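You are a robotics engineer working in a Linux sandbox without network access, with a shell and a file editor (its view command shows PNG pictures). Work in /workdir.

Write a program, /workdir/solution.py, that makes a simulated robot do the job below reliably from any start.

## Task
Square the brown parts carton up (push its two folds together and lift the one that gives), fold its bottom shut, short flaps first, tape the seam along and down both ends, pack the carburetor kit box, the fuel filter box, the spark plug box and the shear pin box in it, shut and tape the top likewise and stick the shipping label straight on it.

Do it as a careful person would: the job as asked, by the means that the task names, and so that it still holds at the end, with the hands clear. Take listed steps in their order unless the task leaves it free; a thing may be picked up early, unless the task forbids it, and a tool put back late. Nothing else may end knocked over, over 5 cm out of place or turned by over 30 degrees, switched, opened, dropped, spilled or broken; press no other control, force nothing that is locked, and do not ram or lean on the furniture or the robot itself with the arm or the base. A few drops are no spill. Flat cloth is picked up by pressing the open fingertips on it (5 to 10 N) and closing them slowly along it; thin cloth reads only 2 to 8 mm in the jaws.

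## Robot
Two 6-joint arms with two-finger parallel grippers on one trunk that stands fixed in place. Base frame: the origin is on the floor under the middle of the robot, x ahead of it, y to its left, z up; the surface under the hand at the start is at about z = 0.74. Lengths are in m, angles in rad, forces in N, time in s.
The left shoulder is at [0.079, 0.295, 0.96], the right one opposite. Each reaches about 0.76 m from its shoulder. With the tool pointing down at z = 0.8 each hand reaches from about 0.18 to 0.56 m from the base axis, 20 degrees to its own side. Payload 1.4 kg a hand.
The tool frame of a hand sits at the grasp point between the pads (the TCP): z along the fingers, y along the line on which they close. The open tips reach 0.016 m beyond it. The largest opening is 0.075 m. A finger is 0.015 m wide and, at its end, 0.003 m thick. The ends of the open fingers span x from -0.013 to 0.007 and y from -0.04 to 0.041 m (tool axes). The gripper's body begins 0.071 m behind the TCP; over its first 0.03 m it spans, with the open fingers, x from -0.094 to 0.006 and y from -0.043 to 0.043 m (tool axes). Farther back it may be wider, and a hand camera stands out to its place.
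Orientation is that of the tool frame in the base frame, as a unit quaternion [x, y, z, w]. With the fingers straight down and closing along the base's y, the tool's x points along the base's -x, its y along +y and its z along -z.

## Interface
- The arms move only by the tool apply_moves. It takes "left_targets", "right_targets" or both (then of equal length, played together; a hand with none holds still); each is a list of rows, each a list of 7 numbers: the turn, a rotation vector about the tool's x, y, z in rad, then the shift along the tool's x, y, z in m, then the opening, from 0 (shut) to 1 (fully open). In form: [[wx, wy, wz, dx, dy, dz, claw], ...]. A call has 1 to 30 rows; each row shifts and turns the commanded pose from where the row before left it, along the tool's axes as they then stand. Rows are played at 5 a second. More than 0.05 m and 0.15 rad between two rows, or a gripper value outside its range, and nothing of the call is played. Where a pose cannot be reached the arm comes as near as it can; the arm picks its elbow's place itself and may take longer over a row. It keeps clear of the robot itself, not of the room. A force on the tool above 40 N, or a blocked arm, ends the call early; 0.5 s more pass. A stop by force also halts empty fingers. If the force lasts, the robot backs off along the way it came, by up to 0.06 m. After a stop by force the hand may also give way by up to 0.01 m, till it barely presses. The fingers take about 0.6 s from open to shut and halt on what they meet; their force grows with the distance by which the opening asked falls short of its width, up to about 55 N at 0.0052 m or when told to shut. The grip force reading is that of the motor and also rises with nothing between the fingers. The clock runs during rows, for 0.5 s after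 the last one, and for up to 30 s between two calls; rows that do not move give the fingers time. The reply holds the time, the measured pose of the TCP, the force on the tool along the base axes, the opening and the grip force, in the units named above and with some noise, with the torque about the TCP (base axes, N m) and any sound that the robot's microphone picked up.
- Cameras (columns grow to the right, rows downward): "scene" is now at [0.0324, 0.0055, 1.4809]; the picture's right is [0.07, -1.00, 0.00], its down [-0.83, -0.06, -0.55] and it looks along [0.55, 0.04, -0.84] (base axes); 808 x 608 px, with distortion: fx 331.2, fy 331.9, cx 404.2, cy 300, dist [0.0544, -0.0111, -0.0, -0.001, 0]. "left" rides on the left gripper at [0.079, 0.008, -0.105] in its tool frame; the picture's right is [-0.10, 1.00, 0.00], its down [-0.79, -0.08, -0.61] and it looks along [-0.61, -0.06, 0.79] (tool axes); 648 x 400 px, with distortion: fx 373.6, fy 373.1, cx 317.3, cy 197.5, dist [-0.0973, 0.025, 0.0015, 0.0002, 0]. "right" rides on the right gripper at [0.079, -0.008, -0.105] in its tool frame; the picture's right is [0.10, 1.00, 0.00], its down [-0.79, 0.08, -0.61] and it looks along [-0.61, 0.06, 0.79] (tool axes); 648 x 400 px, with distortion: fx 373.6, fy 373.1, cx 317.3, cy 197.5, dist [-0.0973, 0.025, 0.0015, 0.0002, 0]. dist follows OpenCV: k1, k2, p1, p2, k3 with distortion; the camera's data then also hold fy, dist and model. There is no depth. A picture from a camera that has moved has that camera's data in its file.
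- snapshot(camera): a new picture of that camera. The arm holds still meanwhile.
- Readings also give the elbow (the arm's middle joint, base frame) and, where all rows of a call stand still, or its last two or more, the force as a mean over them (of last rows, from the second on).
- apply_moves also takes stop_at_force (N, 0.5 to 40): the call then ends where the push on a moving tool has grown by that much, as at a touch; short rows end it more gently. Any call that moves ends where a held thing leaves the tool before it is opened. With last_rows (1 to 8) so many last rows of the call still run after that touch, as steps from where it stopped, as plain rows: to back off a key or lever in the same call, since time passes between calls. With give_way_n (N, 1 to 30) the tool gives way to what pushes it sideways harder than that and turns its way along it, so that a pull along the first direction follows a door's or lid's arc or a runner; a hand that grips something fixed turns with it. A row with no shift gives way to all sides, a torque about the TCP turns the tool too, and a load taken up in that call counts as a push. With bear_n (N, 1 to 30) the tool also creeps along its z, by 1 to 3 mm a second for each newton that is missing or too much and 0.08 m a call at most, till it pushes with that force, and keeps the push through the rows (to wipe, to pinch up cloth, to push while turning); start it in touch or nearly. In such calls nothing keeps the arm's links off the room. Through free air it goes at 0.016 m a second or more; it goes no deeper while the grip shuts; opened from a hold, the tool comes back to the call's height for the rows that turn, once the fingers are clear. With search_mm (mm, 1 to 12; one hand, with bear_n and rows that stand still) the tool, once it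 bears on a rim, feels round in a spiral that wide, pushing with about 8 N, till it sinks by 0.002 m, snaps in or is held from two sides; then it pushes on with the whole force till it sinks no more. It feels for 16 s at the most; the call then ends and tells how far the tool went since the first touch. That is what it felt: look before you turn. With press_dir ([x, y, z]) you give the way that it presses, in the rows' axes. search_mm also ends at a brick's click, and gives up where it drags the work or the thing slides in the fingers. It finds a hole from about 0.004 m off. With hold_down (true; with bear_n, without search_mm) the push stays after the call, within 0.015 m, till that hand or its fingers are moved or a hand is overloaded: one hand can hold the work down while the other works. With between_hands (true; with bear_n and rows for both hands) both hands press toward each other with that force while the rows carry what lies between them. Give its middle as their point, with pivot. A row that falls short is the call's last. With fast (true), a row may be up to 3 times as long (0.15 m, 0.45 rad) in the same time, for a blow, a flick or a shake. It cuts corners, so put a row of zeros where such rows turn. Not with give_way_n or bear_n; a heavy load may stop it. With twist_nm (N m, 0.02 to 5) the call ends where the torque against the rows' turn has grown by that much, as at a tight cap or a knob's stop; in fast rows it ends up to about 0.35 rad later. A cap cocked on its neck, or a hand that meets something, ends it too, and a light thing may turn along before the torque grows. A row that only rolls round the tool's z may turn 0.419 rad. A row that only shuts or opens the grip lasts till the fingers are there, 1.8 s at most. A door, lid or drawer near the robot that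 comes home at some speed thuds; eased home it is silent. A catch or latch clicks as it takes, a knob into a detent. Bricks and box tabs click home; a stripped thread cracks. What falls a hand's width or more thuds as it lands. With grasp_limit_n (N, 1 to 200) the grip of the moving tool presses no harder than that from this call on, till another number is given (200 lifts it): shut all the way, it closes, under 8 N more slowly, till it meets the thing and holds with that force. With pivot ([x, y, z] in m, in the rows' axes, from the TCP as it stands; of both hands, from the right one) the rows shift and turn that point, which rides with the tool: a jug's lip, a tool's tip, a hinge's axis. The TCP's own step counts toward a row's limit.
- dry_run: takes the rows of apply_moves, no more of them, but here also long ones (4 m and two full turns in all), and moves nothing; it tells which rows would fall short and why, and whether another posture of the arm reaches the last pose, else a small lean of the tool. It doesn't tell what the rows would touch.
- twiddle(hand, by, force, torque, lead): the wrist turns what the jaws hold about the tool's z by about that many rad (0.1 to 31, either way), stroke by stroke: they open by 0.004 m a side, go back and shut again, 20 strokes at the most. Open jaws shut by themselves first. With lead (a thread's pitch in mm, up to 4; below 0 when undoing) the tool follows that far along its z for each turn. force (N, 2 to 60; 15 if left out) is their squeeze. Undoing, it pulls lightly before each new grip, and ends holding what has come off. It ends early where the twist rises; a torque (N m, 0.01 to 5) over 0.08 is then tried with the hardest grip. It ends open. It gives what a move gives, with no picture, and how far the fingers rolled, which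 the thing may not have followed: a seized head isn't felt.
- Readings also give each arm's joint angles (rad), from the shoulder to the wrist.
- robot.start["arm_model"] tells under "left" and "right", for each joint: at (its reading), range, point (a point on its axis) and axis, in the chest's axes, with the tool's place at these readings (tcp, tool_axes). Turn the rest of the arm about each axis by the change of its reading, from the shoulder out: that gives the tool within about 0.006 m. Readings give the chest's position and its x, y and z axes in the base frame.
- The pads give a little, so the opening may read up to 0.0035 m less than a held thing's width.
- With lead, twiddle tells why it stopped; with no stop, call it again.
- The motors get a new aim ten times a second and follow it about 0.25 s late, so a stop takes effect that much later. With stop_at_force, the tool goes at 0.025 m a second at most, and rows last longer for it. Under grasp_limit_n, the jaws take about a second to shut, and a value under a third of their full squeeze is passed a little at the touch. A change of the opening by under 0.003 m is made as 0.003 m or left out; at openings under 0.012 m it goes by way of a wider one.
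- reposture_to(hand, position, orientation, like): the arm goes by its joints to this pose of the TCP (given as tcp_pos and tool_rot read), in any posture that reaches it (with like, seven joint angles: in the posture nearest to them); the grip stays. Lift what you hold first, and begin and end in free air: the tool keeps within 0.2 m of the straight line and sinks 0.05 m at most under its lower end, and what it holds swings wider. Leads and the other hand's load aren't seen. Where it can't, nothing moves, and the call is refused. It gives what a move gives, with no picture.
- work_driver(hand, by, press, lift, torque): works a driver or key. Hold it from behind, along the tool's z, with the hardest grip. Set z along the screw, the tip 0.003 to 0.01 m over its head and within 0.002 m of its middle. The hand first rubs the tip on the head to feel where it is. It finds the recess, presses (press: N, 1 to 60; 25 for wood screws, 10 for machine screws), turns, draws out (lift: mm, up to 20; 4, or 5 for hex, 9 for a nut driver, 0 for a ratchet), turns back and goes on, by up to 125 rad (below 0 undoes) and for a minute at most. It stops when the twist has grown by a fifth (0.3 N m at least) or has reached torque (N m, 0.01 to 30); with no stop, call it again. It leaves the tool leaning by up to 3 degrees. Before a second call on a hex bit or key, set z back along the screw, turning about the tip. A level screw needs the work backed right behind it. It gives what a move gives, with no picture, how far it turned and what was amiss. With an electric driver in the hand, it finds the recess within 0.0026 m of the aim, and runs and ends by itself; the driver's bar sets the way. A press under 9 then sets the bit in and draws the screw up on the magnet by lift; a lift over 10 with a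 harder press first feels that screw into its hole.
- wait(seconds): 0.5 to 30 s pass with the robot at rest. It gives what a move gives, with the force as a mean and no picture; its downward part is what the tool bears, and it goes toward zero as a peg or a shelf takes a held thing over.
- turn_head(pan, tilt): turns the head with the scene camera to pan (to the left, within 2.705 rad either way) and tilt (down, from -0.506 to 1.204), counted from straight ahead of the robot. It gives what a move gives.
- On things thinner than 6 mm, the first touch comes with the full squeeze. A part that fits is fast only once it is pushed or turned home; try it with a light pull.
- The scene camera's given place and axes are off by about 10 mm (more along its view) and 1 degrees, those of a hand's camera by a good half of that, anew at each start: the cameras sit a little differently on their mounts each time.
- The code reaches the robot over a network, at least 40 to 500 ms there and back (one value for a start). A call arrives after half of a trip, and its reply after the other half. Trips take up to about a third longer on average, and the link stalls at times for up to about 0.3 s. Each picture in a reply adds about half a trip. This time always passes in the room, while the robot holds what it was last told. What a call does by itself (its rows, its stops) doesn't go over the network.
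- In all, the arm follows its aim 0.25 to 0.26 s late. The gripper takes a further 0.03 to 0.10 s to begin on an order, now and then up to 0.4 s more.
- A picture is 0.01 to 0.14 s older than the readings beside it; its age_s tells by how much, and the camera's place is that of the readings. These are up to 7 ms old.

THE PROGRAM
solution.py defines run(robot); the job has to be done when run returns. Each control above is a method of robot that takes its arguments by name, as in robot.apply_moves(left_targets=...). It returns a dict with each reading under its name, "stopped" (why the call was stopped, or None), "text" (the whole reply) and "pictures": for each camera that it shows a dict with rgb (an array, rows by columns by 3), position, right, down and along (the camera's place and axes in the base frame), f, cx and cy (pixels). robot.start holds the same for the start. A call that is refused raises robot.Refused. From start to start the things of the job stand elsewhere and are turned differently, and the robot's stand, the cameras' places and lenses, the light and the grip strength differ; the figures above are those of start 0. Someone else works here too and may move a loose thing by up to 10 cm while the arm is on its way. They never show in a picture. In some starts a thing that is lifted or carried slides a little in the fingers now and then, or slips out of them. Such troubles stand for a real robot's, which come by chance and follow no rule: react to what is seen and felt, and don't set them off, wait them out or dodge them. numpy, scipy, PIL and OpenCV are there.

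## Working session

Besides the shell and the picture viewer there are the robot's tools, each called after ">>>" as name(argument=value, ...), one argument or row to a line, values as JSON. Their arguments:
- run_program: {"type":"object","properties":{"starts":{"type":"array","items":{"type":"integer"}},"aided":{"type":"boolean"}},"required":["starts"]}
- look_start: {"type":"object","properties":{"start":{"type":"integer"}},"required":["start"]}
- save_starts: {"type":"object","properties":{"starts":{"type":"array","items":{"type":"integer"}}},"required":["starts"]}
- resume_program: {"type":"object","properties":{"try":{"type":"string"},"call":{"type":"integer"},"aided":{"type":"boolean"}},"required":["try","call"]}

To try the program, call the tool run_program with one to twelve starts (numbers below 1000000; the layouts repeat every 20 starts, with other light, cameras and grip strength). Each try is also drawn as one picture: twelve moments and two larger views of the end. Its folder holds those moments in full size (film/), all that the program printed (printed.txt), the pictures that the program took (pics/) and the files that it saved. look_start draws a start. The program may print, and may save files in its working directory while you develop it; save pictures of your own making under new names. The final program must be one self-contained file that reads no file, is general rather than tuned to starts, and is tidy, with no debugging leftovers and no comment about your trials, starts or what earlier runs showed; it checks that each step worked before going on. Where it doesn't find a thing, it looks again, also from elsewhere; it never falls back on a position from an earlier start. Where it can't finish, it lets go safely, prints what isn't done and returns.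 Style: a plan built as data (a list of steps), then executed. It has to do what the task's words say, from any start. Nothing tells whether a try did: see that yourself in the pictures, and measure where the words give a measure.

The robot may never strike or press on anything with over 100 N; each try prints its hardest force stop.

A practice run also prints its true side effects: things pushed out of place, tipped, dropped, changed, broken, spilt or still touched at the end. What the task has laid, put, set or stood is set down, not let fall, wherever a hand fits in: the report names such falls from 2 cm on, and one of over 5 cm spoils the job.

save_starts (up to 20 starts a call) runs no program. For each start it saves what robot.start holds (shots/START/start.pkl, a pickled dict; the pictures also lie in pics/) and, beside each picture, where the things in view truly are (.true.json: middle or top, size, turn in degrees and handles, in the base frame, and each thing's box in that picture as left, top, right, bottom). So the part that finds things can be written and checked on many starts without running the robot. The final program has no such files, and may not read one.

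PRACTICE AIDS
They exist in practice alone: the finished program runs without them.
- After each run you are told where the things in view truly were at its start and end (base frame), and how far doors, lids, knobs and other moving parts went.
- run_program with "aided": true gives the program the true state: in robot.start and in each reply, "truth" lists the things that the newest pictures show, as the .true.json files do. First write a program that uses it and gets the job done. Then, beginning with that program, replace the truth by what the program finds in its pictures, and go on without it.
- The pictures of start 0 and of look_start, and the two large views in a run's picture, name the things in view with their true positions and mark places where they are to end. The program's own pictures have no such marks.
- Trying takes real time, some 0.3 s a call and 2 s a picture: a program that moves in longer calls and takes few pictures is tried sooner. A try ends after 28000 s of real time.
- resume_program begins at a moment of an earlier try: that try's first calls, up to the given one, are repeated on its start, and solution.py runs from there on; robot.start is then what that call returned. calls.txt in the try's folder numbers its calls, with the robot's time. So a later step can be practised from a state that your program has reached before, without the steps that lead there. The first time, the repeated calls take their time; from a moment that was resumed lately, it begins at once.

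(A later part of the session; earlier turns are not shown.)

```bash
cd /workdir; cat src/66_tape.py src/68_turn.py src/90_plan.py
```

```text
# ---------------------------------------------------------------------------------------------
# The tape gun
# ---------------------------------------------------------------------------------------------

@dataclass
class GunGrip:
    """A grip on the gun's handle: the fingertips' place and the hand's axes, in the gun's axes."""
    tip: np.ndarray
    turn: np.ndarray

    def own(self, point):
        """A point of the gun in the tool frame."""
        return (point - self.tip) @ self.turn + TIP

    def goal(self, roller, axes, grip=0, **more):
        return Goal(roller, axes @ self.turn, grip, at=self.own(Gun.ROLLER), **more)

    def lying(self, gun, rise=0., grip=0, **more):
        return self.goal(gun.point(Gun.ROLLER + Z * rise), spin(Z, gun.bearing), grip, **more)

    def load(self):
        balls = np.r_[ball_row(-.05 * X, .05 * X, .016, 5), ball_row(vec(.18, -.02, 0), Gun.ROLLER, .024, 3),
                      [[*(Gun.ROLL + .03 * level(angle)), .028] for angle in range(0, 360, 60)]]
        return Load(np.c_[self.own(balls[:, :3]), balls[:, 3]], Gun.WEIGHT, self.own(Gun.BALANCE))


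# The gun can be reached as it lies only with the first grip, and can tape only with the second.
TURNING_GRIP = GunGrip(vec(0, 0, -.022), tool(0, 0))
TAPING_GRIP = GunGrip(vec(.05, 0, -.022), tool(0, 8, 180))


def grip_gun(job, hold):
    """Take the gun by its handle and lift it off the table."""
    body, gun = job.body, job.gun
    right = body.right
    job.find(gun)
    job.travel(right, hold.lying(gun, .07, .8))
    job.confirm(gun)
    body.go(right, hold.lying(gun, .03, .8))
    body.go(right, hold.lying(gun, 0, .8), step=.012)
    body.set_grip(right, 0, grasp_limit_n=200)
    if not .015 < right.opening < .027:
        raise Trouble('the handle of the tape gun is not between the fingers')
    right.load, right.put_back = hold.load(), partial(lay_gun, job, hold, replace(gun))
    job.gun_home = job.gun_home or replace(gun)
    body.go(right, hold.lying(gun, .01), hold.lying(gun, .045), step=.015)
    note('gun', DEV.gun_error(right, hold))  #DEV


def lay_gun(job, hold, spot):
    """Lay the gun down at a spot and take the hand away."""
    body, right = job.body, job.body.right
    body.travel(right, hold.lying(spot, .05), job.blocks(job.gun))
    body.go(right, hold.lying(spot, .01), hold.lying(spot, -.002, bearing_load=False), step=.008)
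    here = right.here()
    body.release(right, .8)
    job.gun.place, job.gun.bearing = spot.place, spot.bearing
    body.go(right, here.shifted(Z * .02), right.ease(here.shifted(Z * .09)))
    job.park(right)


def turning_spot(job):
    """A free spot near its own where the gun, turned crosswise, can be taken with either grip."""
    home, right = job.gun_home, job.body.right
    blocks = job.blocks(job.gun) + [upright(job.poses['working'][0], 0, .3, .36, .01)]
    spots = []
    for ahead in np.arange(-.14, .03, .02):
        for aside in np.arange(-.16, .05, .02):
            for bearing in home.bearing + np.arange(-150, -70, 10):
                roll = home.point(Gun.ROLL + vec(ahead, aside, 0))
                spots.append(Gun(roll - spin(Z, bearing) @ Gun.ROLL, bearing))

    def merit(spot):
        room = min(spot.block().floor_gap(block) for block in blocks)
        if room < 0:
            return room - 1
        reach = min(right.comfort(hold.lying(spot, rise, .8), blocks)
                    for hold in (TURNING_GRIP, TAPING_GRIP) for rise in (0, .07))
        return min(reach, 10 * room, .3) - .3 * size(spot.middle - home.middle)

    return max(spots, key=merit)


def turn_gun(job):
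    grip_gun(job, TURNING_GRIP)
    job.gun_spot = job.gun_spot or turning_spot(job)
    lay_gun(job, TURNING_GRIP, job.gun_spot)


def return_gun(job):
    grip_gun(job, TURNING_GRIP)
    lay_gun(job, TURNING_GRIP, job.gun_home)
    job.find(job.gun)
    if size(job.gun.block().middle - job.gun_home.block().middle) > .025 or abs(
            job.gun.bearing - job.gun_home.bearing) > 15:
        raise Trouble('the tape gun is not back in its place')


class Taping:
    """One run of the gun's roller: up the far end, along the seam and down the near end.

    The roller's place is counted along, across and up from the middle of the carton's upper face.
    `lean` is how far the handle leans toward the robot. Tape is heard to rip off the roll wherever
    it takes, and to snap where it is cut.
    """
    END, RADIUS = Carton.LENGTH / 2 + Carton.BOARD, .013
    WALL, START, FINISH = END + RADIUS, -.049, -.053

    def __init__(self, job):
        self.job, self.body, self.carton = job, job.body, job.carton
        self.bias = vec(0, -.007, -.011)    # what the roller's place reads too much; the gun settles in the grip
        self.trim = NOTHING                 # added to the commands, to make up for the joints' friction
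        self.hold = None                    # the left hand's goal
        self.rips = self.snaps = 0

    def roller(self):
        offset = self.body.right.point(TAPING_GRIP.own(Gun.ROLLER)) - self.carton.point(0, 0, 0)
        return offset @ spin(Z, self.carton.bearing) - self.bias

    def touching(self, axis, value):
        """The roller touches the carton, so along this axis its place is known."""
        self.bias = self.bias + axis * (self.roller() @ axis - value)

    def goal(self, along, up, lean, ahead=0., down=0.):
        carton = self.carton
        return TAPING_GRIP.goal(carton.point(*(self.bias + self.trim + (along, 0, up))),
                                spin(Z, carton.bearing) @ spin(Y, -lean) @ np.c_[-Z, X, -Y],
                                push=carton.along * ahead - Z * down)

    def roll(self, along, up, lean, ahead=0., down=0., step=.008):
        """Move the roller while it pushes; the left hand pushes back."""
        free = vec(0, 1, down == 0)
        self.trim = self.trim * free
        goals = {self.body.right: [self.goal(along, up, lean, ahead, down)]}
        if self.hold:
            goals[self.body.left] = [replace(self.hold, push=self.hold.push - self.carton.along * ahead * .7)]
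        self.body.heard = ''
        self.body.move(goals, step=step)
        self.trim = (self.trim + (vec(0, 0, up) - self.roller()) * free * (0, .7, .5)).clip(-.02, .02)
        self.rips += self.body.heard.count('rip')
        self.snaps += self.body.heard.count('snap')
        note('roller', self.roller(), DEV.true_roller(self), self.trim[1:])  #DEV

    def straddle(self):
        """The open left hand presses both long flaps shut, near the end that is taped last."""
        body, carton = self.body, self.carton
        press = Goal(carton.point(-.07, 0, 0), tool(carton.bearing, 38), 1)
        self.job.travel(body.left, press.shifted(Z * .09))
        body.go(body.left, press.shifted(Z * .035), press.shifted(Z * .015, push=-8 * Z),
                press.shifted(Z * .008, push=-11 * Z), step=.012)
        self.hold = replace(press, push=-12 * Z, grip=.4)
        body.go(body.left, *[replace(self.hold, grip=grip) for grip in (.9, .8, .7, .6, .5, .4, .4)], step=.012)
        note('straddle', (body.left.point() - press.place) @ spin(Z, carton.bearing))  #DEV

    def start(self):
        """Bring the roller against the far end, and press till the tape takes there."""
        self.body.travel(self.body.right, self.goal(self.WALL + .035, .05, 5), self.job.blocks(self.job.gun))
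        self.roll(self.WALL + .03, self.START + .008, 2, step=.02)
        for along in np.arange(self.WALL + .005, self.WALL - .07, -.012):
            self.roll(along, self.START, 2)
            if self.roller()[0] - along > .016:
                break
        else:
            raise Trouble('the roller does not meet the far end of the carton')
        for force, rise in zip((7, 7, 7.5, 8, 8.5), np.linspace(.004, .012, 5)):
            self.touching(X, self.WALL)
            self.roll(self.WALL, self.START + rise, 2, -force)
            if self.rips:
                return force
        raise Trouble('the tape does not take on the far end')

    def far_end(self, force):
        self.touching(X, self.WALL)
        up = self.roller()[2]
        while self.roller()[0] > self.WALL - .014:
            up += .01 if up < -.02 else .005
            if up > .045:
                raise Trouble('the roller does not get over the far edge of the carton')
            push = np.interp(self.roller()[2], (-.013, -.005), (force, 3))
            self.roll(self.WALL, up, np.interp(up, (-.03, .03), (2, 10)), -push)
        if self.rips < 2:
            raise Trouble('the tape does not run up the far end')
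        self.roll(min(self.roller()[0], .095), self.RADIUS, 12, 0, 7)
        if abs(self.roller()[2] - self.RADIUS) > .018:
            raise Trouble('the roller is not on top of the carton')
        self.touching(Z, self.RADIUS)
        note('bias', self.bias)  #DEV

    def seam(self):
        body, carton = self.body, self.carton
        for along in (.07, .045, .02):
            if along < self.roller()[0]:
                self.roll(along, self.RADIUS, 13, -1, 7)
        here, self.hold = body.left.here(), None
        body.go(body.left, here, *[here.shifted(spin(Z, carton.bearing) @ step) for step in (
            vec(-.02, 0, .015), vec(-.05, 0, .03), vec(-.06, .05, .05), vec(-.03, .18, .06))], step=.015)
        for along, lean in ((-.01, 14), (-.04, 18), (-.065, 28), (-.085, 40)):
            self.roll(along, self.RADIUS, lean, -1, 7)

    def near_edge(self):
        """The left hand braces the carton while the roller drops over its near edge."""
        body, carton = self.body, self.carton
        brace = Goal(carton.point(.06, 0, 0), tool(-95, 57), 1)
        body.go(body.left, body.left.ease(brace.shifted(carton.across * .08 + Z * .07)), brace.shifted(Z * .025))
        self.hold = replace(brace, push=-9 * Z)
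        body.go(body.left, brace, self.hold, step=.012)
        self.roll(-.095, self.RADIUS, 48, 0, 6)
        self.touching(Z, self.RADIUS)
        along = self.roller()[0]
        while self.roller()[2] > self.RADIUS - .006 and along > -.17:
            along -= .005
            self.roll(along, self.RADIUS, 48, 0, np.interp(along, (-.118, -.106), (3.5, 6)))
        for _ in range(4):
            self.roll(min(-self.WALL, self.roller()[0]), -.018, 48)
            if self.roller()[2] < -.013:
                return
        raise Trouble('the roller does not get down over the near edge of the carton')

    def near_end(self):
        """Roll down the near end, and bring the blade in to cut the tape."""
        body, rips = self.body, self.rips
        self.roll(-self.WALL, -.018, 48, 3)
        for up in (-.018, -.03, -.042, self.FINISH):
            self.roll(-self.WALL, up, 48, 7)
        torn, depth = self.snaps, self.roller()[2]
        for lean in (40, 32, 24):
            if self.snaps == torn:
                self.roll(-self.WALL, self.FINISH, lean, 5)
        self.roll(-self.WALL - .03, -.045, 30)
        here, self.hold = body.left.here(), None
        body.go(body.left, here, body.left.ease(here.shifted(self.carton.across * .06 + Z * .06)), step=.02)
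        self.job.park(body.left)
        self.roll(-self.WALL - .035, .06, 22, step=.02)
        if torn or self.rips < rips + 2 or depth > -.035:
            raise Trouble('the tape does not run in one piece down the near end')


def take_gun(job):
    keep_in_place(job)
    grip_gun(job, TAPING_GRIP)


def tape(job):
    run = Taping(job)
    run.straddle()
    job.body.look()  #DEV
    run.far_end(run.start())
    job.body.look()  #DEV
    run.seam()
    job.body.look()  #DEV
    run.near_edge()
    run.near_end()
    job.body.look()  #DEV


def put_gun(job):
    lay_gun(job, TAPING_GRIP, job.gun_spot)
    carton = job.see_carton([90] * 4)
    if not carton.shows_tape(job.view, np.linspace(-.085, .085, 10), carton.point(0, 0, -.003)[2]).all():
        raise Trouble('the tape does not run all along the seam')


# ---------------------------------------------------------------------------------------------
# Carrying the carton between both hands
# ---------------------------------------------------------------------------------------------

def palm(arm, place, bearing, pitch, out=0., squeeze=0., lift=0.):
    """An open hand with the outer face of a finger flat on a long wall of a carton at this place.

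    To stand farther `out`, it closes its fingers, which spares it room on its other side.
    """
    outward, closed = level(bearing + 90) * arm.side, max(0, out - .012)
    return Goal(place + outward * (Carton.WIDTH / 2 + Carton.BOARD + out - closed),
                tool(bearing, pitch) @ spin(X, 18 * arm.side), 1 - 2 * closed / WIDEST,
                Z * lift - outward * squeeze, vec(-.022, -arm.side * .052, -.02))


def carry(job, height, pitch, path, squeeze=7):
    """Squeeze the carton between both hands, take it through (place, bearing, pitch) and let go."""
    body, carton = job.body, job.carton
    start = at_height(carton.place, height), carton.bearing

    def hands(*poses, step=.012):
        body.move({arm: [palm(arm, *pose) for pose in poses] for arm in body.arms}, step=step, swing=.1)

    def palms():
        return np.array([arm.point(palm(arm, *start, 0).at) for arm in body.arms])

    for arm in body.arms:
        job.travel(arm, palm(arm, start[0] + Z * .02, start[1], min(pitch, 45), .045))
    hands((*start, pitch, .04), step=.025)
    hands((*start, pitch, .025), (*start, pitch, .012), (*start, pitch, .005), (*start, pitch, 0, squeeze))
    body.look()  #DEV
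    offset = palms().mean(0) - start[0]
    for pose in path[:-1]:
        note('span', size(np.subtract(*palms())))  #DEV
        if not .135 < size(np.subtract(*palms())) < .185:
            raise Trouble('the carton is not between the hands')
        hands((*pose, 0, squeeze, .5))
    body.look()  #DEV
    place, bearing, pitch = path[-1]
    carton.place, carton.bearing = at_height(place, TABLE), bearing
    place = place + at_height(place + offset - palms().mean(0), 0).clip(-.015, .015)
    note('lag', offset, place - path[-1][0])  #DEV
    hands((place + Z * .015, bearing, pitch, 0, squeeze, .5), (place - Z * .006, bearing, pitch, 0, squeeze))
    hands((place, bearing, pitch, .012), (place, bearing, pitch, .045))
    hands((place + Z * .02, bearing, max(pitch, 16), .045), step=.025)


def shift_carton(job, purpose):
    """Bring the carton to its pose for a purpose."""
    (place, bearing), carton = job.poses[purpose], job.see_carton()
    height = max(carton.middle[2] + .008, TABLE + .082)
    carry(job, height, 16, [(at_height(carton.place + (place - carton.place) * share, height + .018 * (share < 1)),
                             carton.bearing + (bearing - carton.bearing) * share, 16) for share in (0, .5, .99, 1)])
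    job.park()
    job.see_carton()


def keep_in_place(job, purpose='working', distance=.025, angles=(-4, 8)):
    """Find the carton, and bring it back to its pose if it has strayed."""
    (place, bearing), carton = job.poses[purpose], job.see_carton()
    if size(carton.place - place) > distance or not angles[0] < carton.bearing - bearing < angles[1]:
        shift_carton(job, purpose)
    return carton


def count_quarters(job):
    """See how far the carton has been tipped. Its outline hardly tells, but the tape on its upper face does."""
    carton = job.carton
    carton.quarters = 2
    middle, far = job.see_carton([0] * 4).shows_tape(job.view, (-.03, .075), TABLE + .183)
    carton.quarters, carton.flaps = (0, np.full(4, 90.)) if middle else (1 if far else 2, np.zeros(4))
    return carton.quarters


def quarter_turn(job, quarters):
    """Tip the carton a quarter turn away from the robot, in the air."""
    if count_quarters(job) >= quarters:
        return
    (place, bearing), carton = job.poses['turning'], keep_in_place(job, 'turning', .045, (-12, 12))
    low, high, end = ((.865, .925, .849), (.86, .90, .80))[carton.quarters]
    path = [(at_height(carton.place, (low + high) / 2), carton.bearing, 68)]
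    path += [(at_height(place, high), bearing, pitch) for pitch in (56, 37, 19, 0)]
    carry(job, low, 68, path + [(at_height(place, end), bearing, -17)], 9)
    job.park()
    if count_quarters(job) < quarters:
        raise Trouble('the carton has swung back between the hands')


# ---------------------------------------------------------------------------------------------
# The plan
# ---------------------------------------------------------------------------------------------

@dataclass
class Step:
    """After trouble in a step, the job is taken up again `back` steps earlier."""
    what: str
    do: callable
    arguments: tuple = ()
    back: int = 0


def shutting(end, *bends):
    return [Step(f'fold the short {end} flaps', fold_short_flaps, (bends,)),
            Step(f'fold the long {end} flaps', fold_long_flaps, back=1)]


def taping(end):
    return [Step(f'take the tape gun for the {end}', take_gun), Step(f'tape the {end}', tape, back=1),
            Step(f'lay the gun down and check the {end} tape', put_gun, back=2)]


PLAN = [
    Step('look round', survey),
    Step('move the boxes out of the way', clear_work_area),
    Step('raise a flap of the flat carton', raise_flap),
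    Step('take the carton by that flap', pinch_flap, back=1),
    Step('square the carton', unfold, back=2),
    Step('stand it bottom up', stand_up, back=3),
    *shutting('bottom', 140, 140),
    Step('turn the tape gun round', turn_gun),
    *taping('bottom'),
    Step('bring the carton to the middle', shift_carton, ('turning',)),
    Step('tip it on its end', quarter_turn, (1,)),
    Step('tip it upright', quarter_turn, (2,)),
    Step('bring it back for packing', shift_carton, ('working',)),
    Step('spread the near top flap', spread_near_flap),
    *[Step(f'pack the {box.name}', pack, (number,)) for number, box in enumerate(boxes())],
    *shutting('top', 128, 138),
    *taping('top'),
    Step('put the tape gun back', return_gun),
    Step('turn the carton for the label', shift_carton, ('labelling',)),
    Step('take the label', take_label),
    Step('lay the label on the carton', lay_label, back=1),
    Step('press the label on', press_label),
]
ATTEMPTS = 4


def withdraw(job, arm):
    """Stop pushing and lift a hand off the work."""
    if arm.load and arm.opening < .01:
        arm.load = arm.put_back = None
    here = arm.here()
    lifted = [arm.ease(here.shifted(Z * rise), .1) for rise in (.03, .08)]
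    job.body.go(arm, here, *[goal for goal in lifted if leeway(goal.joints(arm.side)) > 0], step=.02)
    job.body.reset_aim(arm)


def set_aside(job, arm):
    if arm.put_back:
        arm.put_back()
    job.park(arm)


def let_go(job):
    """Set down what the hands hold and take them out of the way; tells whether that worked."""
    for _ in range(ATTEMPTS):
        troubles = []
        for action in (withdraw, set_aside):
            for arm in sorted(job.body.arms, key=lambda arm: bool(arm.put_back)):
                try:
                    action(job, arm)
                except Trouble as trouble:
                    troubles.append(trouble)
                    print(f'While letting go: {trouble}.')
        if not troubles:
            return True
    return False


def carry_out(job, number, troubles):
    """Do a step; returns the number of the next one, or None if the job cannot go on."""
    step = PLAN[number]
    try:
        step.do(job, *step.arguments)
        return number + 1
    except Trouble as trouble:
        print(f'Trying to {step.what}: {trouble}.')
        DEV.trouble(trouble)  #DEV
    troubles[number] += 1
    if let_go(job) and troubles[number] < ATTEMPTS:
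        return number - step.back
    print('Not done:', '; '.join(step.what for step in PLAN[number:]) + '.')
    return None


def run(robot):
    job, troubles, number = Job(Body(robot)), Counter(), 0
    while number is not None and number < len(PLAN):
        number = carry_out(job, number, troubles)
    if number is not None:
        print('The carton is packed, taped and labelled.')
```

```bash
cd /workdir; cat src/70_pack.py src/72_label.py; cat dev/harness.py
```

```text
# ---------------------------------------------------------------------------------------------
# The boxes
# ---------------------------------------------------------------------------------------------

@dataclass
class BoxGrip:
    """A grip across a box: the fingertips' distance from its middle, the hand's tilt and its depth."""
    along: float
    tilt: float
    depth: float = .013

    def tip(self, box):
        return vec(self.along, 0, box.measures[2] / 2 - self.depth)

    def goal(self, box, middle, axes, grip=0):
        return Goal(middle + axes @ self.tip(box), axes @ tool(0, self.tilt), grip)

    def lying(self, box, rise=0., grip=0):
        return self.goal(box, box.block().middle + Z * rise, spin(Z, box.bearing), grip)

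    def load(self, box):
        length, width, height = box.measures
        balls = np.concatenate([ball_row(vec(height - length, side, 0) / 2, vec(length - height, side, 0) / 2,
                                         height / 2, 4) for side in (height - width, width - height)])
        return Load(np.c_[(balls[:, :3] - self.tip(box)) @ tool(0, self.tilt) + TIP, balls[:, 3]])


@dataclass
class Slot:
    """A box's place on the carton's floor: its middle along the seam, and its inner side across."""
    along: float
    across: float
    hold: BoxGrip
    lean: float


# The hand only fits into the middle of the carton, so it holds each box by an end, and leans.
SLOTS = [Slot(-.046, .010, BoxGrip(.038, 3), 14), Slot(-.050, -.014, BoxGrip(.030, 3), -11),
         Slot(.048, -.010, BoxGrip(-.034, 12), -14), Slot(.050, .013, BoxGrip(-.025, 16), 12)]


ANY_GRIPS = [BoxGrip(along, tilt, .018) for along in (0, -.025, .025) for tilt in (0, 10, 20, 30, 40, 45, 50)]


def work_area(job):
    """The part of the table on which the carton is handled. It gives way to the label's feeder."""
    areas = [upright(vec(.4, aside), 0, .42, .47, .01) for aside in np.arange(0, .081, .01)]
    return max(areas, key=lambda area: min(-.025, area.floor_gap(job.label.feeder())))


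def grip_ease(job, box, hold, lying):
    blocks = [block.grown(-.009) if block.half.min() > .01 else block for block in job.blocks(box)]
    return min(.25, *(job.body.left.comfort(hold.lying(lying, rise, 1), blocks) for rise in (0, .04)))


def best_grip(job, box, holds):
    """The easiest of these grips on a box as it lies: its ease, the grip and the box's bearing."""
    turns = [replace(box, bearing=nearest(box.bearing + flip, 0)) for flip in (0, 180)]
    return max(((grip_ease(job, box, hold, turned), hold, turned.bearing) for hold in holds for turned in turns),
               key=lambda each: each[0] - .001 * each[1].tilt - abs(each[1].along) - 1e-4 * abs(each[2]))


def see_box(body, box, find):
    """Where the left hand's camera sees a box, and its bearing."""
    body.wait(.5)
    seen = replace(box)
    fit = find(seen, body.look(body.left))
    bearing = nearest(seen.bearing, box.bearing, 180)
    note('box', seen.place - box.place, float(bearing - box.bearing), fit and (round(fit.cover * 100), round(fit.seen * 100)), DEV.box_error(seen))  #DEV
    if not fit or size(seen.place - box.place) > .027 or abs(bearing - box.bearing) > 15:
        raise Trouble(f'the {box.name} is not where it was')
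    return seen.place, bearing


def check_grip(arm, box):
    if abs(arm.opening - box.measures[1] + .001) > .005:
        raise Trouble(f'the {box.name} is not between the fingers')


def grip_box(job, box, hold, bearing):
    """Look at a box from close by, take it and lift it off the table."""
    body, left = job.body, job.body.left
    box.bearing = bearing
    views = [replace(hold, along=along).lying(box, .075, 1) for along in (-.015, 0, hold.along)]
    job.travel(left, max(views, key=lambda goal: min(.2, left.comfort(goal))))
    box.place, box.bearing = see_box(body, box, Box.find)
    body.go(left, left.ease(hold.lying(box, .055, 1)), hold.lying(box, .035, 1), step=.015)
    shift, lengthwise = see_box(body, box, Box.refine)[0] - box.place, level(box.bearing)
    box.place = box.place + shift - lengthwise * (shift @ lengthwise) / 2
    trim = body.creep(left, *[hold.lying(box, rise, 1) for rise in (.032, .024, .014, .006, 0)])
    body.set_grip(left, 0, grasp_limit_n=15)
    check_grip(left, box)
    left.load, left.put_back = hold.load(box), partial(put_box, job, box, hold, replace(box))
    body.go(left, hold.lying(box, .015).shifted(trim), left.ease(hold.lying(box, .05)), step=.012)


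def put_box(job, box, hold, spot):
    """Set the held box down on the table."""
    body, left = job.body, job.body.left
    job.travel(left, hold.lying(spot, .05), box)
    trim = body.creep(left, *[hold.lying(spot, rise) for rise in (.025, .012, .004, -.003)])
    body.release(left, 1)
    box.place, box.bearing = spot.place, spot.bearing
    body.go(left, hold.lying(box, .03, 1).shifted(trim), left.ease(hold.lying(box, .08, 1)), step=.015)
    job.park(left)


def free_spot(job, box, hold):
    """A spot out of the way, from which a box is easy to pack."""
    blocks, area, packing = job.blocks(box), work_area(job), SLOTS[job.boxes.index(box)].hold
    spots = [replace(box, place=vec(x, y, TABLE), bearing=bearing) for x in np.arange(.3, .54, .03)
             for y in np.arange(.27, .52, .03) for bearing in (-30, 0, 30)]

    def merit(spot):
        room = min(.045 + spot.block().floor_gap(area), *(spot.block().floor_gap(block) for block in blocks))
        if room < .02 or not job.on_table(spot.block().grown(vec(.02, .02, 0))):
            return -1
        return min(4 * room, grip_ease(job, box, hold, spot), grip_ease(job, box, packing, spot)) - .1 * size(
            spot.place - box.place)

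    best = max(spots, key=merit)
    if merit(best) < 0:
        raise Trouble(f'there is no room for the {box.name}')
    return best


def move_box(job, box):
    job.find(box)
    _, hold, bearing = best_grip(job, box, ANY_GRIPS)
    spot = free_spot(job, box, hold)
    note('move', box.name, _, hold.along, hold.tilt, spot.place, spot.bearing)  #DEV
    grip_box(job, box, hold, bearing)
    check_grip(job.body.left, box)
    put_box(job, box, hold, spot)
    job.find(box)


def clear_work_area(job):
    for box in sorted(job.boxes, key=lambda box: -box.place[1]):
        if box.block().floor_gap(work_area(job)) < 0:
            move_box(job, box)


def spread_near_flap(job):
    """Bend the near flap outward, out of the way of the hand's camera. The right hand holds the far one."""
    body, carton = job.body, keep_in_place(job)
    left, right = body.arms
    fold = Fold(left, carton.point(-.107, 0, -.008), -carton.along, {0: (carton.bearing, 20, 0)}, 1, .048)
    pinch = Goal(carton.point(.107, 0, .035), tool(carton.bearing + 90, 35), .8)
    job.travel(left, fold.beside(-.035, .11, 0))
    job.travel(right, pinch.shifted(Z * .08))
    body.move({left: [fold.beside(-.035, .045, 0)], right: [pinch]}, step=.015)
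    body.set_grip(right, 0, grasp_limit_n=200)
    right.put_back = partial(body.release, right, pinch.grip)
    if not .0012 < right.opening < .009:
        raise Trouble('the far flap is not between the fingers')
    body.go(left, fold.goal(-5, 2 * fold.inward), step=.012)
    turn_flaps(body, [fold], 60, right.here(push=-3 * Z))
    body.wait(4)
    body.look()  #DEV
    body.move({left: [fold.goal(30), fold.beside(0, .06, 0), fold.beside(0, .11, 0)], right: [right.here()]}, step=.02)
    right.put_back()
    body.go(right, pinch.shifted(Z * .08), step=.02)
    job.park()
    if job.see_carton([-35, 0, 0, 0]).flaps[0] > -25:
        raise Trouble('the near flap does not stay out of the way')


def pack(job, number):
    """Set a box down in its slot in the carton."""
    body, left, box, slot = job.body, job.body.left, job.boxes[number], SLOTS[number]
    carton = keep_in_place(job)
    job.find(box)
    if best_grip(job, box, [slot.hold])[0] < .14:
        move_box(job, box)
    _, hold, bearing = best_grip(job, box, [slot.hold])
    grip_box(job, box, hold, bearing)
    _, width, height = box.measures
    side = math.copysign(1, slot.across)

    def held(rise, grip=0):
        free = np.clip((rise - .045) / .05, 0, 1)
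        axes = spin(Z, carton.bearing) @ spin(X, slot.lean * (1 - free))
        edge = carton.point(slot.along * (1 - .2 * free), slot.across * (1 - free) - side * width / 2 * free, 0)
        middle = at_height(edge, TABLE + 2 * Carton.BOARD + rise) + axes @ vec(0, side * width, height) / 2
        return left.ease(hold.goal(box, middle, axes, grip), .1)

    job.travel(left, held(.24), box)
    check_grip(left, box)
    body.go(left, *[held(rise) for rise in (.19, .16, .13, .1)], step=.02)
    trim = body.creep(left, *[held(rise) for rise in (.075, .055, .04, .025, .01, -.002)])
    body.look(left)  #DEV
    note('down', left.point() - held(0).place, DEV.box_in_hand(left, box))  #DEV
    loose = (width + .008) / WIDEST
    body.release(left, loose)
    box.packed = True
    body.go(left, held(.02, loose).shifted(trim), *[held(rise, loose) for rise in (.045, .07, .1, .13)], step=.015)
    body.look(left)  #DEV
    body.go(left, *[held(rise, loose) for rise in (.16, .19, .23)])
    job.park(left)
    job.see_carton()
    note('packed', DEV.packed(job))  #DEV


# ---------------------------------------------------------------------------------------------
# The label
# ---------------------------------------------------------------------------------------------

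LABEL_ASIDE = .031      # the label goes on the left half of the top, as the leaflet shows


@dataclass
class LabelGrip:
    """A pinch on the label's end: the hand's bearing against the label, and the fingertips' place."""
    skew: float
    depth: float = .016
    aside: float = 0.
    droop: float = 14.

    def goal(self, place, bearing, pitch, gap=0.):
        """The label's pinched end, pitched down, has its centre line at this place."""
        axes = spin(Z, bearing) @ spin(Y, pitch)
        return Goal(place + axes[:, 1] * self.aside, axes @ tool(self.skew, 90, -90), gap / WIDEST)

    def shape(self, tip, turn):
        """The strips of the label, as it hangs from the fingers."""
        axes = turn @ tool(self.skew, 90, -90).T
        free, side = Label.LENGTH - self.depth, axes[:, 1] * Label.WIDTH / 2
        steps = [-self.depth * X, *(spin(Y, share * self.droop) @ X * free / 3 for share in (.6, 1, 1.15))]
        line = tip - axes[:, 1] * self.aside + np.r_[[steps[0], NOTHING], np.cumsum(steps[1:], 0)] @ axes.T
        return [np.array([a - side, a + side, b + side, b - side]) for a, b in zip(line, line[1:])]


def under_label(label, skew, tilt, along, up, gap):
    """The hand with its lower fingertip so far in from the label's free edge, and so far above it."""
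    return Goal(label.place + level(label.bearing) * (along - Label.LENGTH / 2) + Z * up,
                tool(label.bearing + skew, tilt, -90), gap / WIDEST, at=vec(0, gap / 2, TIP[2]))


def take_label(job):
    """Pinch the label's overhanging end by its faces and peel it off the feeder."""
    body, label, right = job.body, job.label, job.body.right
    job.find(label)
    blocks = [block.grown(-.008) for block in job.blocks(label)[:-1]]

    def merit(grip):
        ease = min(right.comfort(under_label(label, *grip, along, up, .034), blocks)
                   for along, up in ((.016, -.013), (-.02, -.013), (-.02, .06)))
        return min(ease, .2) - .003 * abs(grip[0]) - .002 * abs(grip[1] - 50)

    skew, tilt = max(((skew, tilt) for skew in (0, -10, -20, 10, 20) for tilt in (32, 40, 50, 60, 70)), key=merit)
    job.travel(right, under_label(label, skew, tilt, -.04, .03, .034).shifted(level(label.bearing - 90) * .02))
    body.wait(.5)
    seen = replace(label)
    fit = seen.refine(body.look(right))
    note('label', skew, tilt, seen.place - label.place, seen.bearing - label.bearing, round(fit.quality * 100))  #DEV
    if fit.quality < .5 or size(seen.place - label.place) > .02:
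        raise Trouble('the label is not where it was')
    label.place = seen.place
    below = .004 + .011 * cos(tilt) / sin(tilt)
    trim = body.creep(right, *[under_label(label, skew, tilt, along, up, .034) for along, up in (
        (-.025, -.005), (-.012, -below), (0, -below), (.008, -below), (.016, -below))])
    body.look(right)  #DEV
    body.go(right, *[under_label(label, skew, tilt, .018, up, gap).shifted(trim) for up, gap in (
        (-.6 * below, .026), (-.003, .018), (0, .01), (.002, 0), (.002, 0), (.002, 0))], grasp_limit_n=200)
    body.look(right)  #DEV
    body.go(right, *[under_label(label, skew, tilt, along, up, 0) for along, up in (
        (.012, .018), (0, .035), (-.02, .06), (-.03, .1))], step=.008)
    body.go(right, right.ease(under_label(label, skew, 65, -.02, .15, 0)))
    job.label_grip, right.put_back = LabelGrip(skew), partial(return_label, job, skew, tilt)


def return_label(job, skew, tilt):
    body, right = job.body, job.body.right
    over, down, away = (under_label(job.label, skew, tilt, *spot) for spot in ((0, .1, 0), (.016, .003, 0), (-.04, 0, .02)))
    job.travel(right, over)
    body.go(right, down, step=.008)
    body.release(right, away.grip)
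    body.go(right, away, step=.008)


def see_label_grip(job):
    """How the label truly sits in the fingers."""
    right, view = job.body.right, job.body.look()
    fit = Fit(view, Label.evidence(view), lambda values: LabelGrip(*values).shape(right.point(), right.turn()),
              [np.add(astuple(job.label_grip), (turn, 0, 0, 0)) for turn in (-12, 0, 12)],
              (4, .004, .004, 4), hidden(view))
    note('held', fit.values[[0, 3]], fit.values[1:3], round(fit.quality * 100), round(fit.seen * 100), DEV.label(job))  #DEV
    if fit.quality < .6:
        raise Trouble('the label is not in the fingers')
    job.label_grip = LabelGrip(*fit.values)


def lay_label(job):
    """Lay the label's free end on the carton, pin it there, and draw the fingers from the other end."""
    body, carton = job.body, job.carton
    left, right = body.arms

    def held(up, pitch, gap=0., back=0.):
        free = Label.LENGTH - job.label_grip.depth
        along = Label.LENGTH / 2 - math.sqrt(free ** 2 - min(up, .045) ** 2) - back
        return job.label_grip.goal(carton.point(along, LABEL_ASIDE, up - .003), carton.bearing, pitch, gap)

    job.travel(right, held(.12, 15))
    for _ in range(2):
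        body.go(right, held(.065, 8))
        body.wait(.5)
        see_label_grip(job)
    trim = body.creep(right, *[held(up, pitch) for up, pitch in ((.058, 12), (.05, 18), (.035, 24))])
    right.put_back = None
    body.go(right, *[held(up, 24).shifted(at_height(trim, 0)) for up in (.025, .015, .007)], step=.006)
    body.look()  #DEV
    pin = Goal(carton.point(.035, LABEL_ASIDE, -.003), tool(carton.bearing - 80, 38), .35)
    job.travel(left, pin.shifted(Z * .05))
    body.go(left, pin.shifted(Z * .01), replace(pin, push=-6 * Z), step=.01)
    body.go(right, *[held(up, 24, .01, back) for up, back in (
        (.011, 0), (.011, 0), (.011, 0), (.012, .01), (.015, .025), (.02, .04))], step=.006)
    body.look(right)  #DEV
    body.go(right, held(.06, 30, .01, .04).shifted(-carton.across * .06))
    body.go(left, pin, pin.shifted(Z * .04))
    job.park(right)
    note('laid', DEV.label(job))  #DEV


def press_label(job):
    """Press the label on, strip by strip, and check that it lies straight on the top."""
    body, carton, left = job.body, job.carton, job.body.left
    spots = [Goal(carton.point(along, LABEL_ASIDE, -.003), tool(carton.bearing - 10, 30), grip)
             for grip, way in ((.75, 1), (.25, -1)) for along in np.linspace(.046, -.046, 6) * way]
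    job.travel(left, spots[0].shifted(Z * .04))
    for spot in spots:
        body.go(left, spot.shifted(Z * .012), spot, *[replace(spot, push=-7 * Z)] * 3, spot, spot.shifted(Z * .015),
                step=.015)
    body.go(left, spots[-1].shifted(Z * .05))
    job.park()
    job.see_carton()
    stuck = Label(carton.point(0, LABEL_ASIDE, 0), carton.bearing, carton.point(0, 0, -.003)[2])
    fit = stuck.refine(job.view)
    along, across, _ = np.abs((stuck.place - carton.place) @ spin(Z, carton.bearing))
    note('stuck', float(along), float(across), float(stuck.bearing - carton.bearing), round(fit.quality * 100), DEV.label(job))  #DEV
    if fit.quality < .7 or along > .045 or across > .043 or abs(stuck.bearing - carton.bearing) > 8:
        raise Trouble('the label does not lie straight on the top')


"""dev runner: logs every call, saves views with truth, checkpoints before each step"""
import sys,os,pickle,time,traceback,glob,shutil
import numpy as np, cv2
np.set_printoptions(precision=3,suppress=True,linewidth=200)
sys.path.insert(0,'/workdir/build')
import core as C
I=lambda v:','.join(str(int(round(x))) for x in v)
class S: n=0; truth={}; fresh={}; f=None; job=None; step=''; raw=[]; t=0
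def log(*a): print(*a,file=S.f,flush=True)
def fmt(x):
    if isinstance(x,(tuple,list)): return '('+' '.join(map(fmt,x))+')'
    if isinstance(x,np.ndarray): return '['+(I(x.ravel()*1e3) if abs(x).max()<1.3 else ','.join(f'{v:.1f}' for v in x.ravel()))+']'
    if isinstance(x,float): return f'{x*1e3:.0f}m' if abs(x)<1 else f'{x:.1f}'
    return str(x)
def note(*a): log('    '+' '.join(map(fmt,a)))
def cstr(T):
    out=[]
    for n,t in T.items():
        if n=='carton':
            c=np.array(t['centre'])
            if 'carton back wall' in T: c=(c+T['carton back wall']['centre'])/2
            out.append(f"C[{I(c*1e3)}]y{t['yaw']:.0f}t{t['tilt']}")
        elif 'now' in t and abs(t['now'])>1.5 and 'back wall' not in n and 'right wall' not in n: out.append(f"{''.join(w[0] for w in n.split()[1:])}{t['now']:.0f}")
    return ' '.join(sorted(out))
def take(r):
    if r.get('truth') is not None:
        S.fresh={t['name'].replace('brown parts ',''):t for t in r['truth']}; S.truth.update(S.fresh)
    S.t=r.get('t',S.t)
def true_carton(c,T=None):
    T=T or S.truth; f=np.array(T['carton']['centre']); m=(f+T['carton back wall']['centre'])/2
    c.place=C.at_height(m,.74)
    if c.quarters!=1: c.bearing=float(C.nearest(T['carton']['yaw'],-25,180))
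    c.shear=T['carton left wall']['now']-90
    names=['right bottom','left bottom','front bottom','back bottom'] if c.quarters==0 else ['left top','right top','front top','back top']
    c.flaps=np.array([T[f'carton {n} flap']['now'] for n in names],float)
    return c
S.true_carton=true_carton
def carton_error(c):
    try: t=true_carton(C.replace(c)); return 'err',(c.place-t.place)[:2],round(c.bearing-t.bearing),'true',I(t.flaps)
    except Exception: return '?'
S.carton_error=carton_error
def gun_pose(arm,hold):
    t=S.fresh.get('red tape gun')
    if not t: return None
    h=np.array(t['handles'][0]); d=np.array(t['centre'])-h; G=arm.turn()@hold.turn.T
    w=C.unit(G[:,2]-C.unit(d)*(G[:,2]@C.unit(d))); Gt=C.frame(w,d)@C.frame(C.Z,C.vec(.0937,.0177,0)).T
    return h+Gt@C.Gun.ROLLER,G
def gun_error(arm,hold):
    p=gun_pose(arm,hold); return p and (p[0]-arm.point(hold.own(C.Gun.ROLLER)))@p[1]
def true_roller(run):
    p=gun_pose(run.body.right,C.TAPING_GRIP); c=true_carton(C.replace(run.carton))
    return p and (p[0]-c.point(0,0,0))@C.spin(C.Z,c.bearing)
S.gun_error,S.true_roller=gun_error,true_roller
def box_error(b):
    t=S.truth[b.name]; return (b.place-t['centre'])[:2],round(C.nearest(b.bearing-t['yaw'],0,180))
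def box_in_hand(a,b):
    t=S.truth[b.name]; return (np.array(t['centre'])-a.point())@a.turn(),'tilt',t.get('tilt'),'z',t['centre'][2],'' if b.name in S.fresh else 'stale'
def packed(job):
    c=true_carton(C.replace(job.carton)); out=[]
    for b in job.boxes:
        t=S.truth[b.name]
        if b.packed: out.append(f"{b.name[:2]} {I((np.array(t['centre'])-c.place)@C.spin(C.Z,c.bearing)*1e3-C.Z*(7.4+500*b.measures[2]))} y{C.nearest(t['yaw']-c.bearing,0,180):.0f} t{t.get('tilt')}"+('' if b.name in S.fresh else '?'))
    return '; '.join(out)
S.box_error,S.box_in_hand,S.packed=box_error,box_in_hand,packed
def label(job):
    t=S.truth['shipping label']; c=true_carton(C.replace(job.carton))
    return 'true',(np.array(t['centre'])-c.point(0,0,0))@C.spin(C.Z,c.bearing),round(C.nearest(t['yaw']+90-c.bearing,0,180)),t.get('tilt'),'' if 'shipping label' in S.fresh else 'stale'
S.label=label
def auto(robot):
    """the checkpoint that a resumed run starts from"""
    r=robot.start; start=os.getcwd().rsplit('_',1)[1]; best=None
    if 't' in r and r['t']<.01: return None
    for f in glob.glob(f'/workdir/runs/*_{start}/marks.txt'):
        for l in open(f):
            ck,*v=l.split(); v=np.array(v,float); d=abs(v[0]-r['t'])*.002+np.abs(v[1:]-np.r_[r['left_tcp_pos'],r['right_tcp_pos']]).sum()
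            if best is None or d<=best[0]: best=d,os.path.dirname(f)+'/'+ck
    return best[1]
def gaps(body,a):
    j=S.job; b=a.balls(); out=[]
    if j is None or any(x.place is None for x in (j.label,j.gun,*j.boxes)): return
    things={'leaflet':j.leaflet}
    if 'label' not in S.step or 'turn' in S.step: things.update(feeder=j.label.feeder(),label=j.label.block())
    if 'gun' not in S.step and 'tape' not in S.step: things['gun']=j.gun.block()
    if 'box' not in S.step: things.update({x.name[:4]:x.block() for x in j.boxes if not x.packed})
    g={n:x.gap(b) for n,x in things.items() if x is not None}
    g['body']=C.body_gap(C.arm_balls(a.side,C.solve_joints(a.side,*a.aim),a.opening))+.004; g['LR']=C.ball_gap(b,body.other(a).balls())
    out=[f'{n}{v*1e3:.0f}' for n,v in g.items() if v<.008]
    if out: log('    GAP',a.name[0],*out)
def patch():
    call,look=C.Body.call,C.Body.look
    def mycall(s,name,**kw):
        S.n+=1; r=call(s,name,**kw); take(r)
        if name=='snapshot': return r
        arms=[a for a in s.arms if a.name+'_targets' in kw]
        std=('t:','left_','right_','chest','head pan','left joints allow','right joints allow','stops so far','stopped in')
        extra=' / '.join(l for l in r['text'].split('\n') if not l.startswith(std))
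        def aim(a):
            p,R=a.aim
            for row in kw[a.name+'_targets']: p,R=p+R@row[3:6],R@C.from_rotvec(row[:3])
            return p,R
        old={a:a.aim for a in arms}
        for a in arms: a.aim=aim(a)
        log(f'#{S.n}',*([name] if not arms else []),*[f"{a.name[0].upper()} {I(a.point()*1e3)} e{I((np.array(r[a.name+'_tcp_pos'])-a.aim[0])*1e3)} o{a.opening*1e3:.0f}" for a in arms],(r['stopped'] or '')[:90],extra[:160],'|',cstr(S.fresh))
        for a in arms: gaps(s,a)
        for a in arms: a.aim=old[a]
        return r
    def mylook(s,arm=None,*a,**k):
        v=look(s,arm,*a,**k); name=arm.name if arm else 'scene'; log(f'#{S.n} look {name} |',cstr(S.fresh))
        v.n=S.n; d=dict(v.__dict__); d['rgb']=cv2.imencode('.png',v.rgb)[1]
        pickle.dump(dict(view=d,truth=dict(S.fresh),all=dict(S.truth),step=S.step,errors=s.errors),open(f'v{S.n:03d}_{name}.pkl','wb'))
        return v
    C.Body.call,C.Body.look,C.note=mycall,mylook,note; C.DEV=S
def load_view(f):
    d=pickle.load(open(f,'rb')); v=C.View.__new__(C.View); v.__dict__.update(d['view']); v.rgb=cv2.imdecode(v.rgb,1); v.truth=d['truth']; v.all=d['all']; v.step=d['step']; v.errors=d['errors']; return v
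def trouble(e):
    log('TROUBLE',S.k,repr(e)[:230]); log('  @',' < '.join(f'{f.name}:{f.lineno}' for f in traceback.extract_tb(e.__traceback__)[::-1][:5]))
    try: S.job.body.look()
    except Exception: pass
    if S.strict: raise RuntimeError('stop at trouble')
S.trouble=trouble
def run(robot,resume=None,stop=None,plan=None,after=None,strict=False,first=None):
    """resume: checkpoint file; stop: index of the first step that is not run"""
    C.print=lambda *a:log('  print:',' '.join(a)[:120])
    S.f=open('log.txt','a'); patch(); take(robot.start); k=0; S.strict=strict
    if plan: C.PLAN=plan
    shutil.copy('/workdir/build/core.py','core_used.py')
    resume=resume or auto(robot)
    if resume:
        job,k,S.n,T=pickle.load(open(resume,'rb')); S.truth={**T,**S.truth}; job.body.robot=robot
        for n,x in vars(C.Job(job.body)).items(): vars(job).setdefault(n,x)
        for a in job.body.arms:
            for n,x in vars(C.Arm(a.name,a.side)).items(): vars(a).setdefault(n,x)
            if isinstance(a.load,np.ndarray): a.load=C.TAPING_GRIP.load()
        old=[a.point() for a in job.body.arms]
        if 'left_tcp_pos' in robot.start:
            for a in job.body.arms: a.read(robot.start)
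        log('resumed',resume,S.n,[I((a.point()-p)*1e3) for a,p in zip(job.body.arms,old)],'|',cstr(S.fresh))
    else: job=C.Job(C.Body(robot))
    if first is not None: k=first
    S.job=job; t0=time.time(); end='done'; troubles=C.Counter(); fresh=True
    while True:
        if not fresh: r=job.body.call('wait',seconds=.5); print(f'ck{k:02d}_{S.n}.pkl',r['t'],*r['left_tcp_pos'],*r['right_tcp_pos'],file=open('marks.txt','a'))
        fresh=False; job.view=None; job.body.robot=None; pickle.dump((job,k,S.n,S.truth),open(f'ck{k:02d}_{S.n}.pkl','wb')); job.body.robot=robot
        if k==len(C.PLAN) or (stop is not None and k>=stop): break
        S.k=k; S.step=C.PLAN[k].what; log(f'== {k} {S.step} (call {S.n}, t {S.t:.0f})')
        try: k=C.carry_out(job,k,troubles)
        except Exception as e:
            end=f'FAIL {k} {e!r}'; log(end); log('  @',' < '.join(f'{f.name}:{f.lineno}' for f in traceback.extract_tb(e.__traceback__)[::-1][:5])); break
        if k is None: end=f'FAIL {S.k}'; break
    try:
        if after and end=='done': after(job)
    except Exception as e: end=f'FAIL after: {e!r}'; log(end); log('  @',' < '.join(f'{f.name}:{f.lineno}' for f in traceback.extract_tb(e.__traceback__)[::-1][:5]))
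    try: job.body.look(); job.body.call('turn_head',pan=2.6,tilt=-.5)
    except Exception: pass
    log('END',end,f't {S.t:.0f} real {time.time()-t0:.0f}')
```

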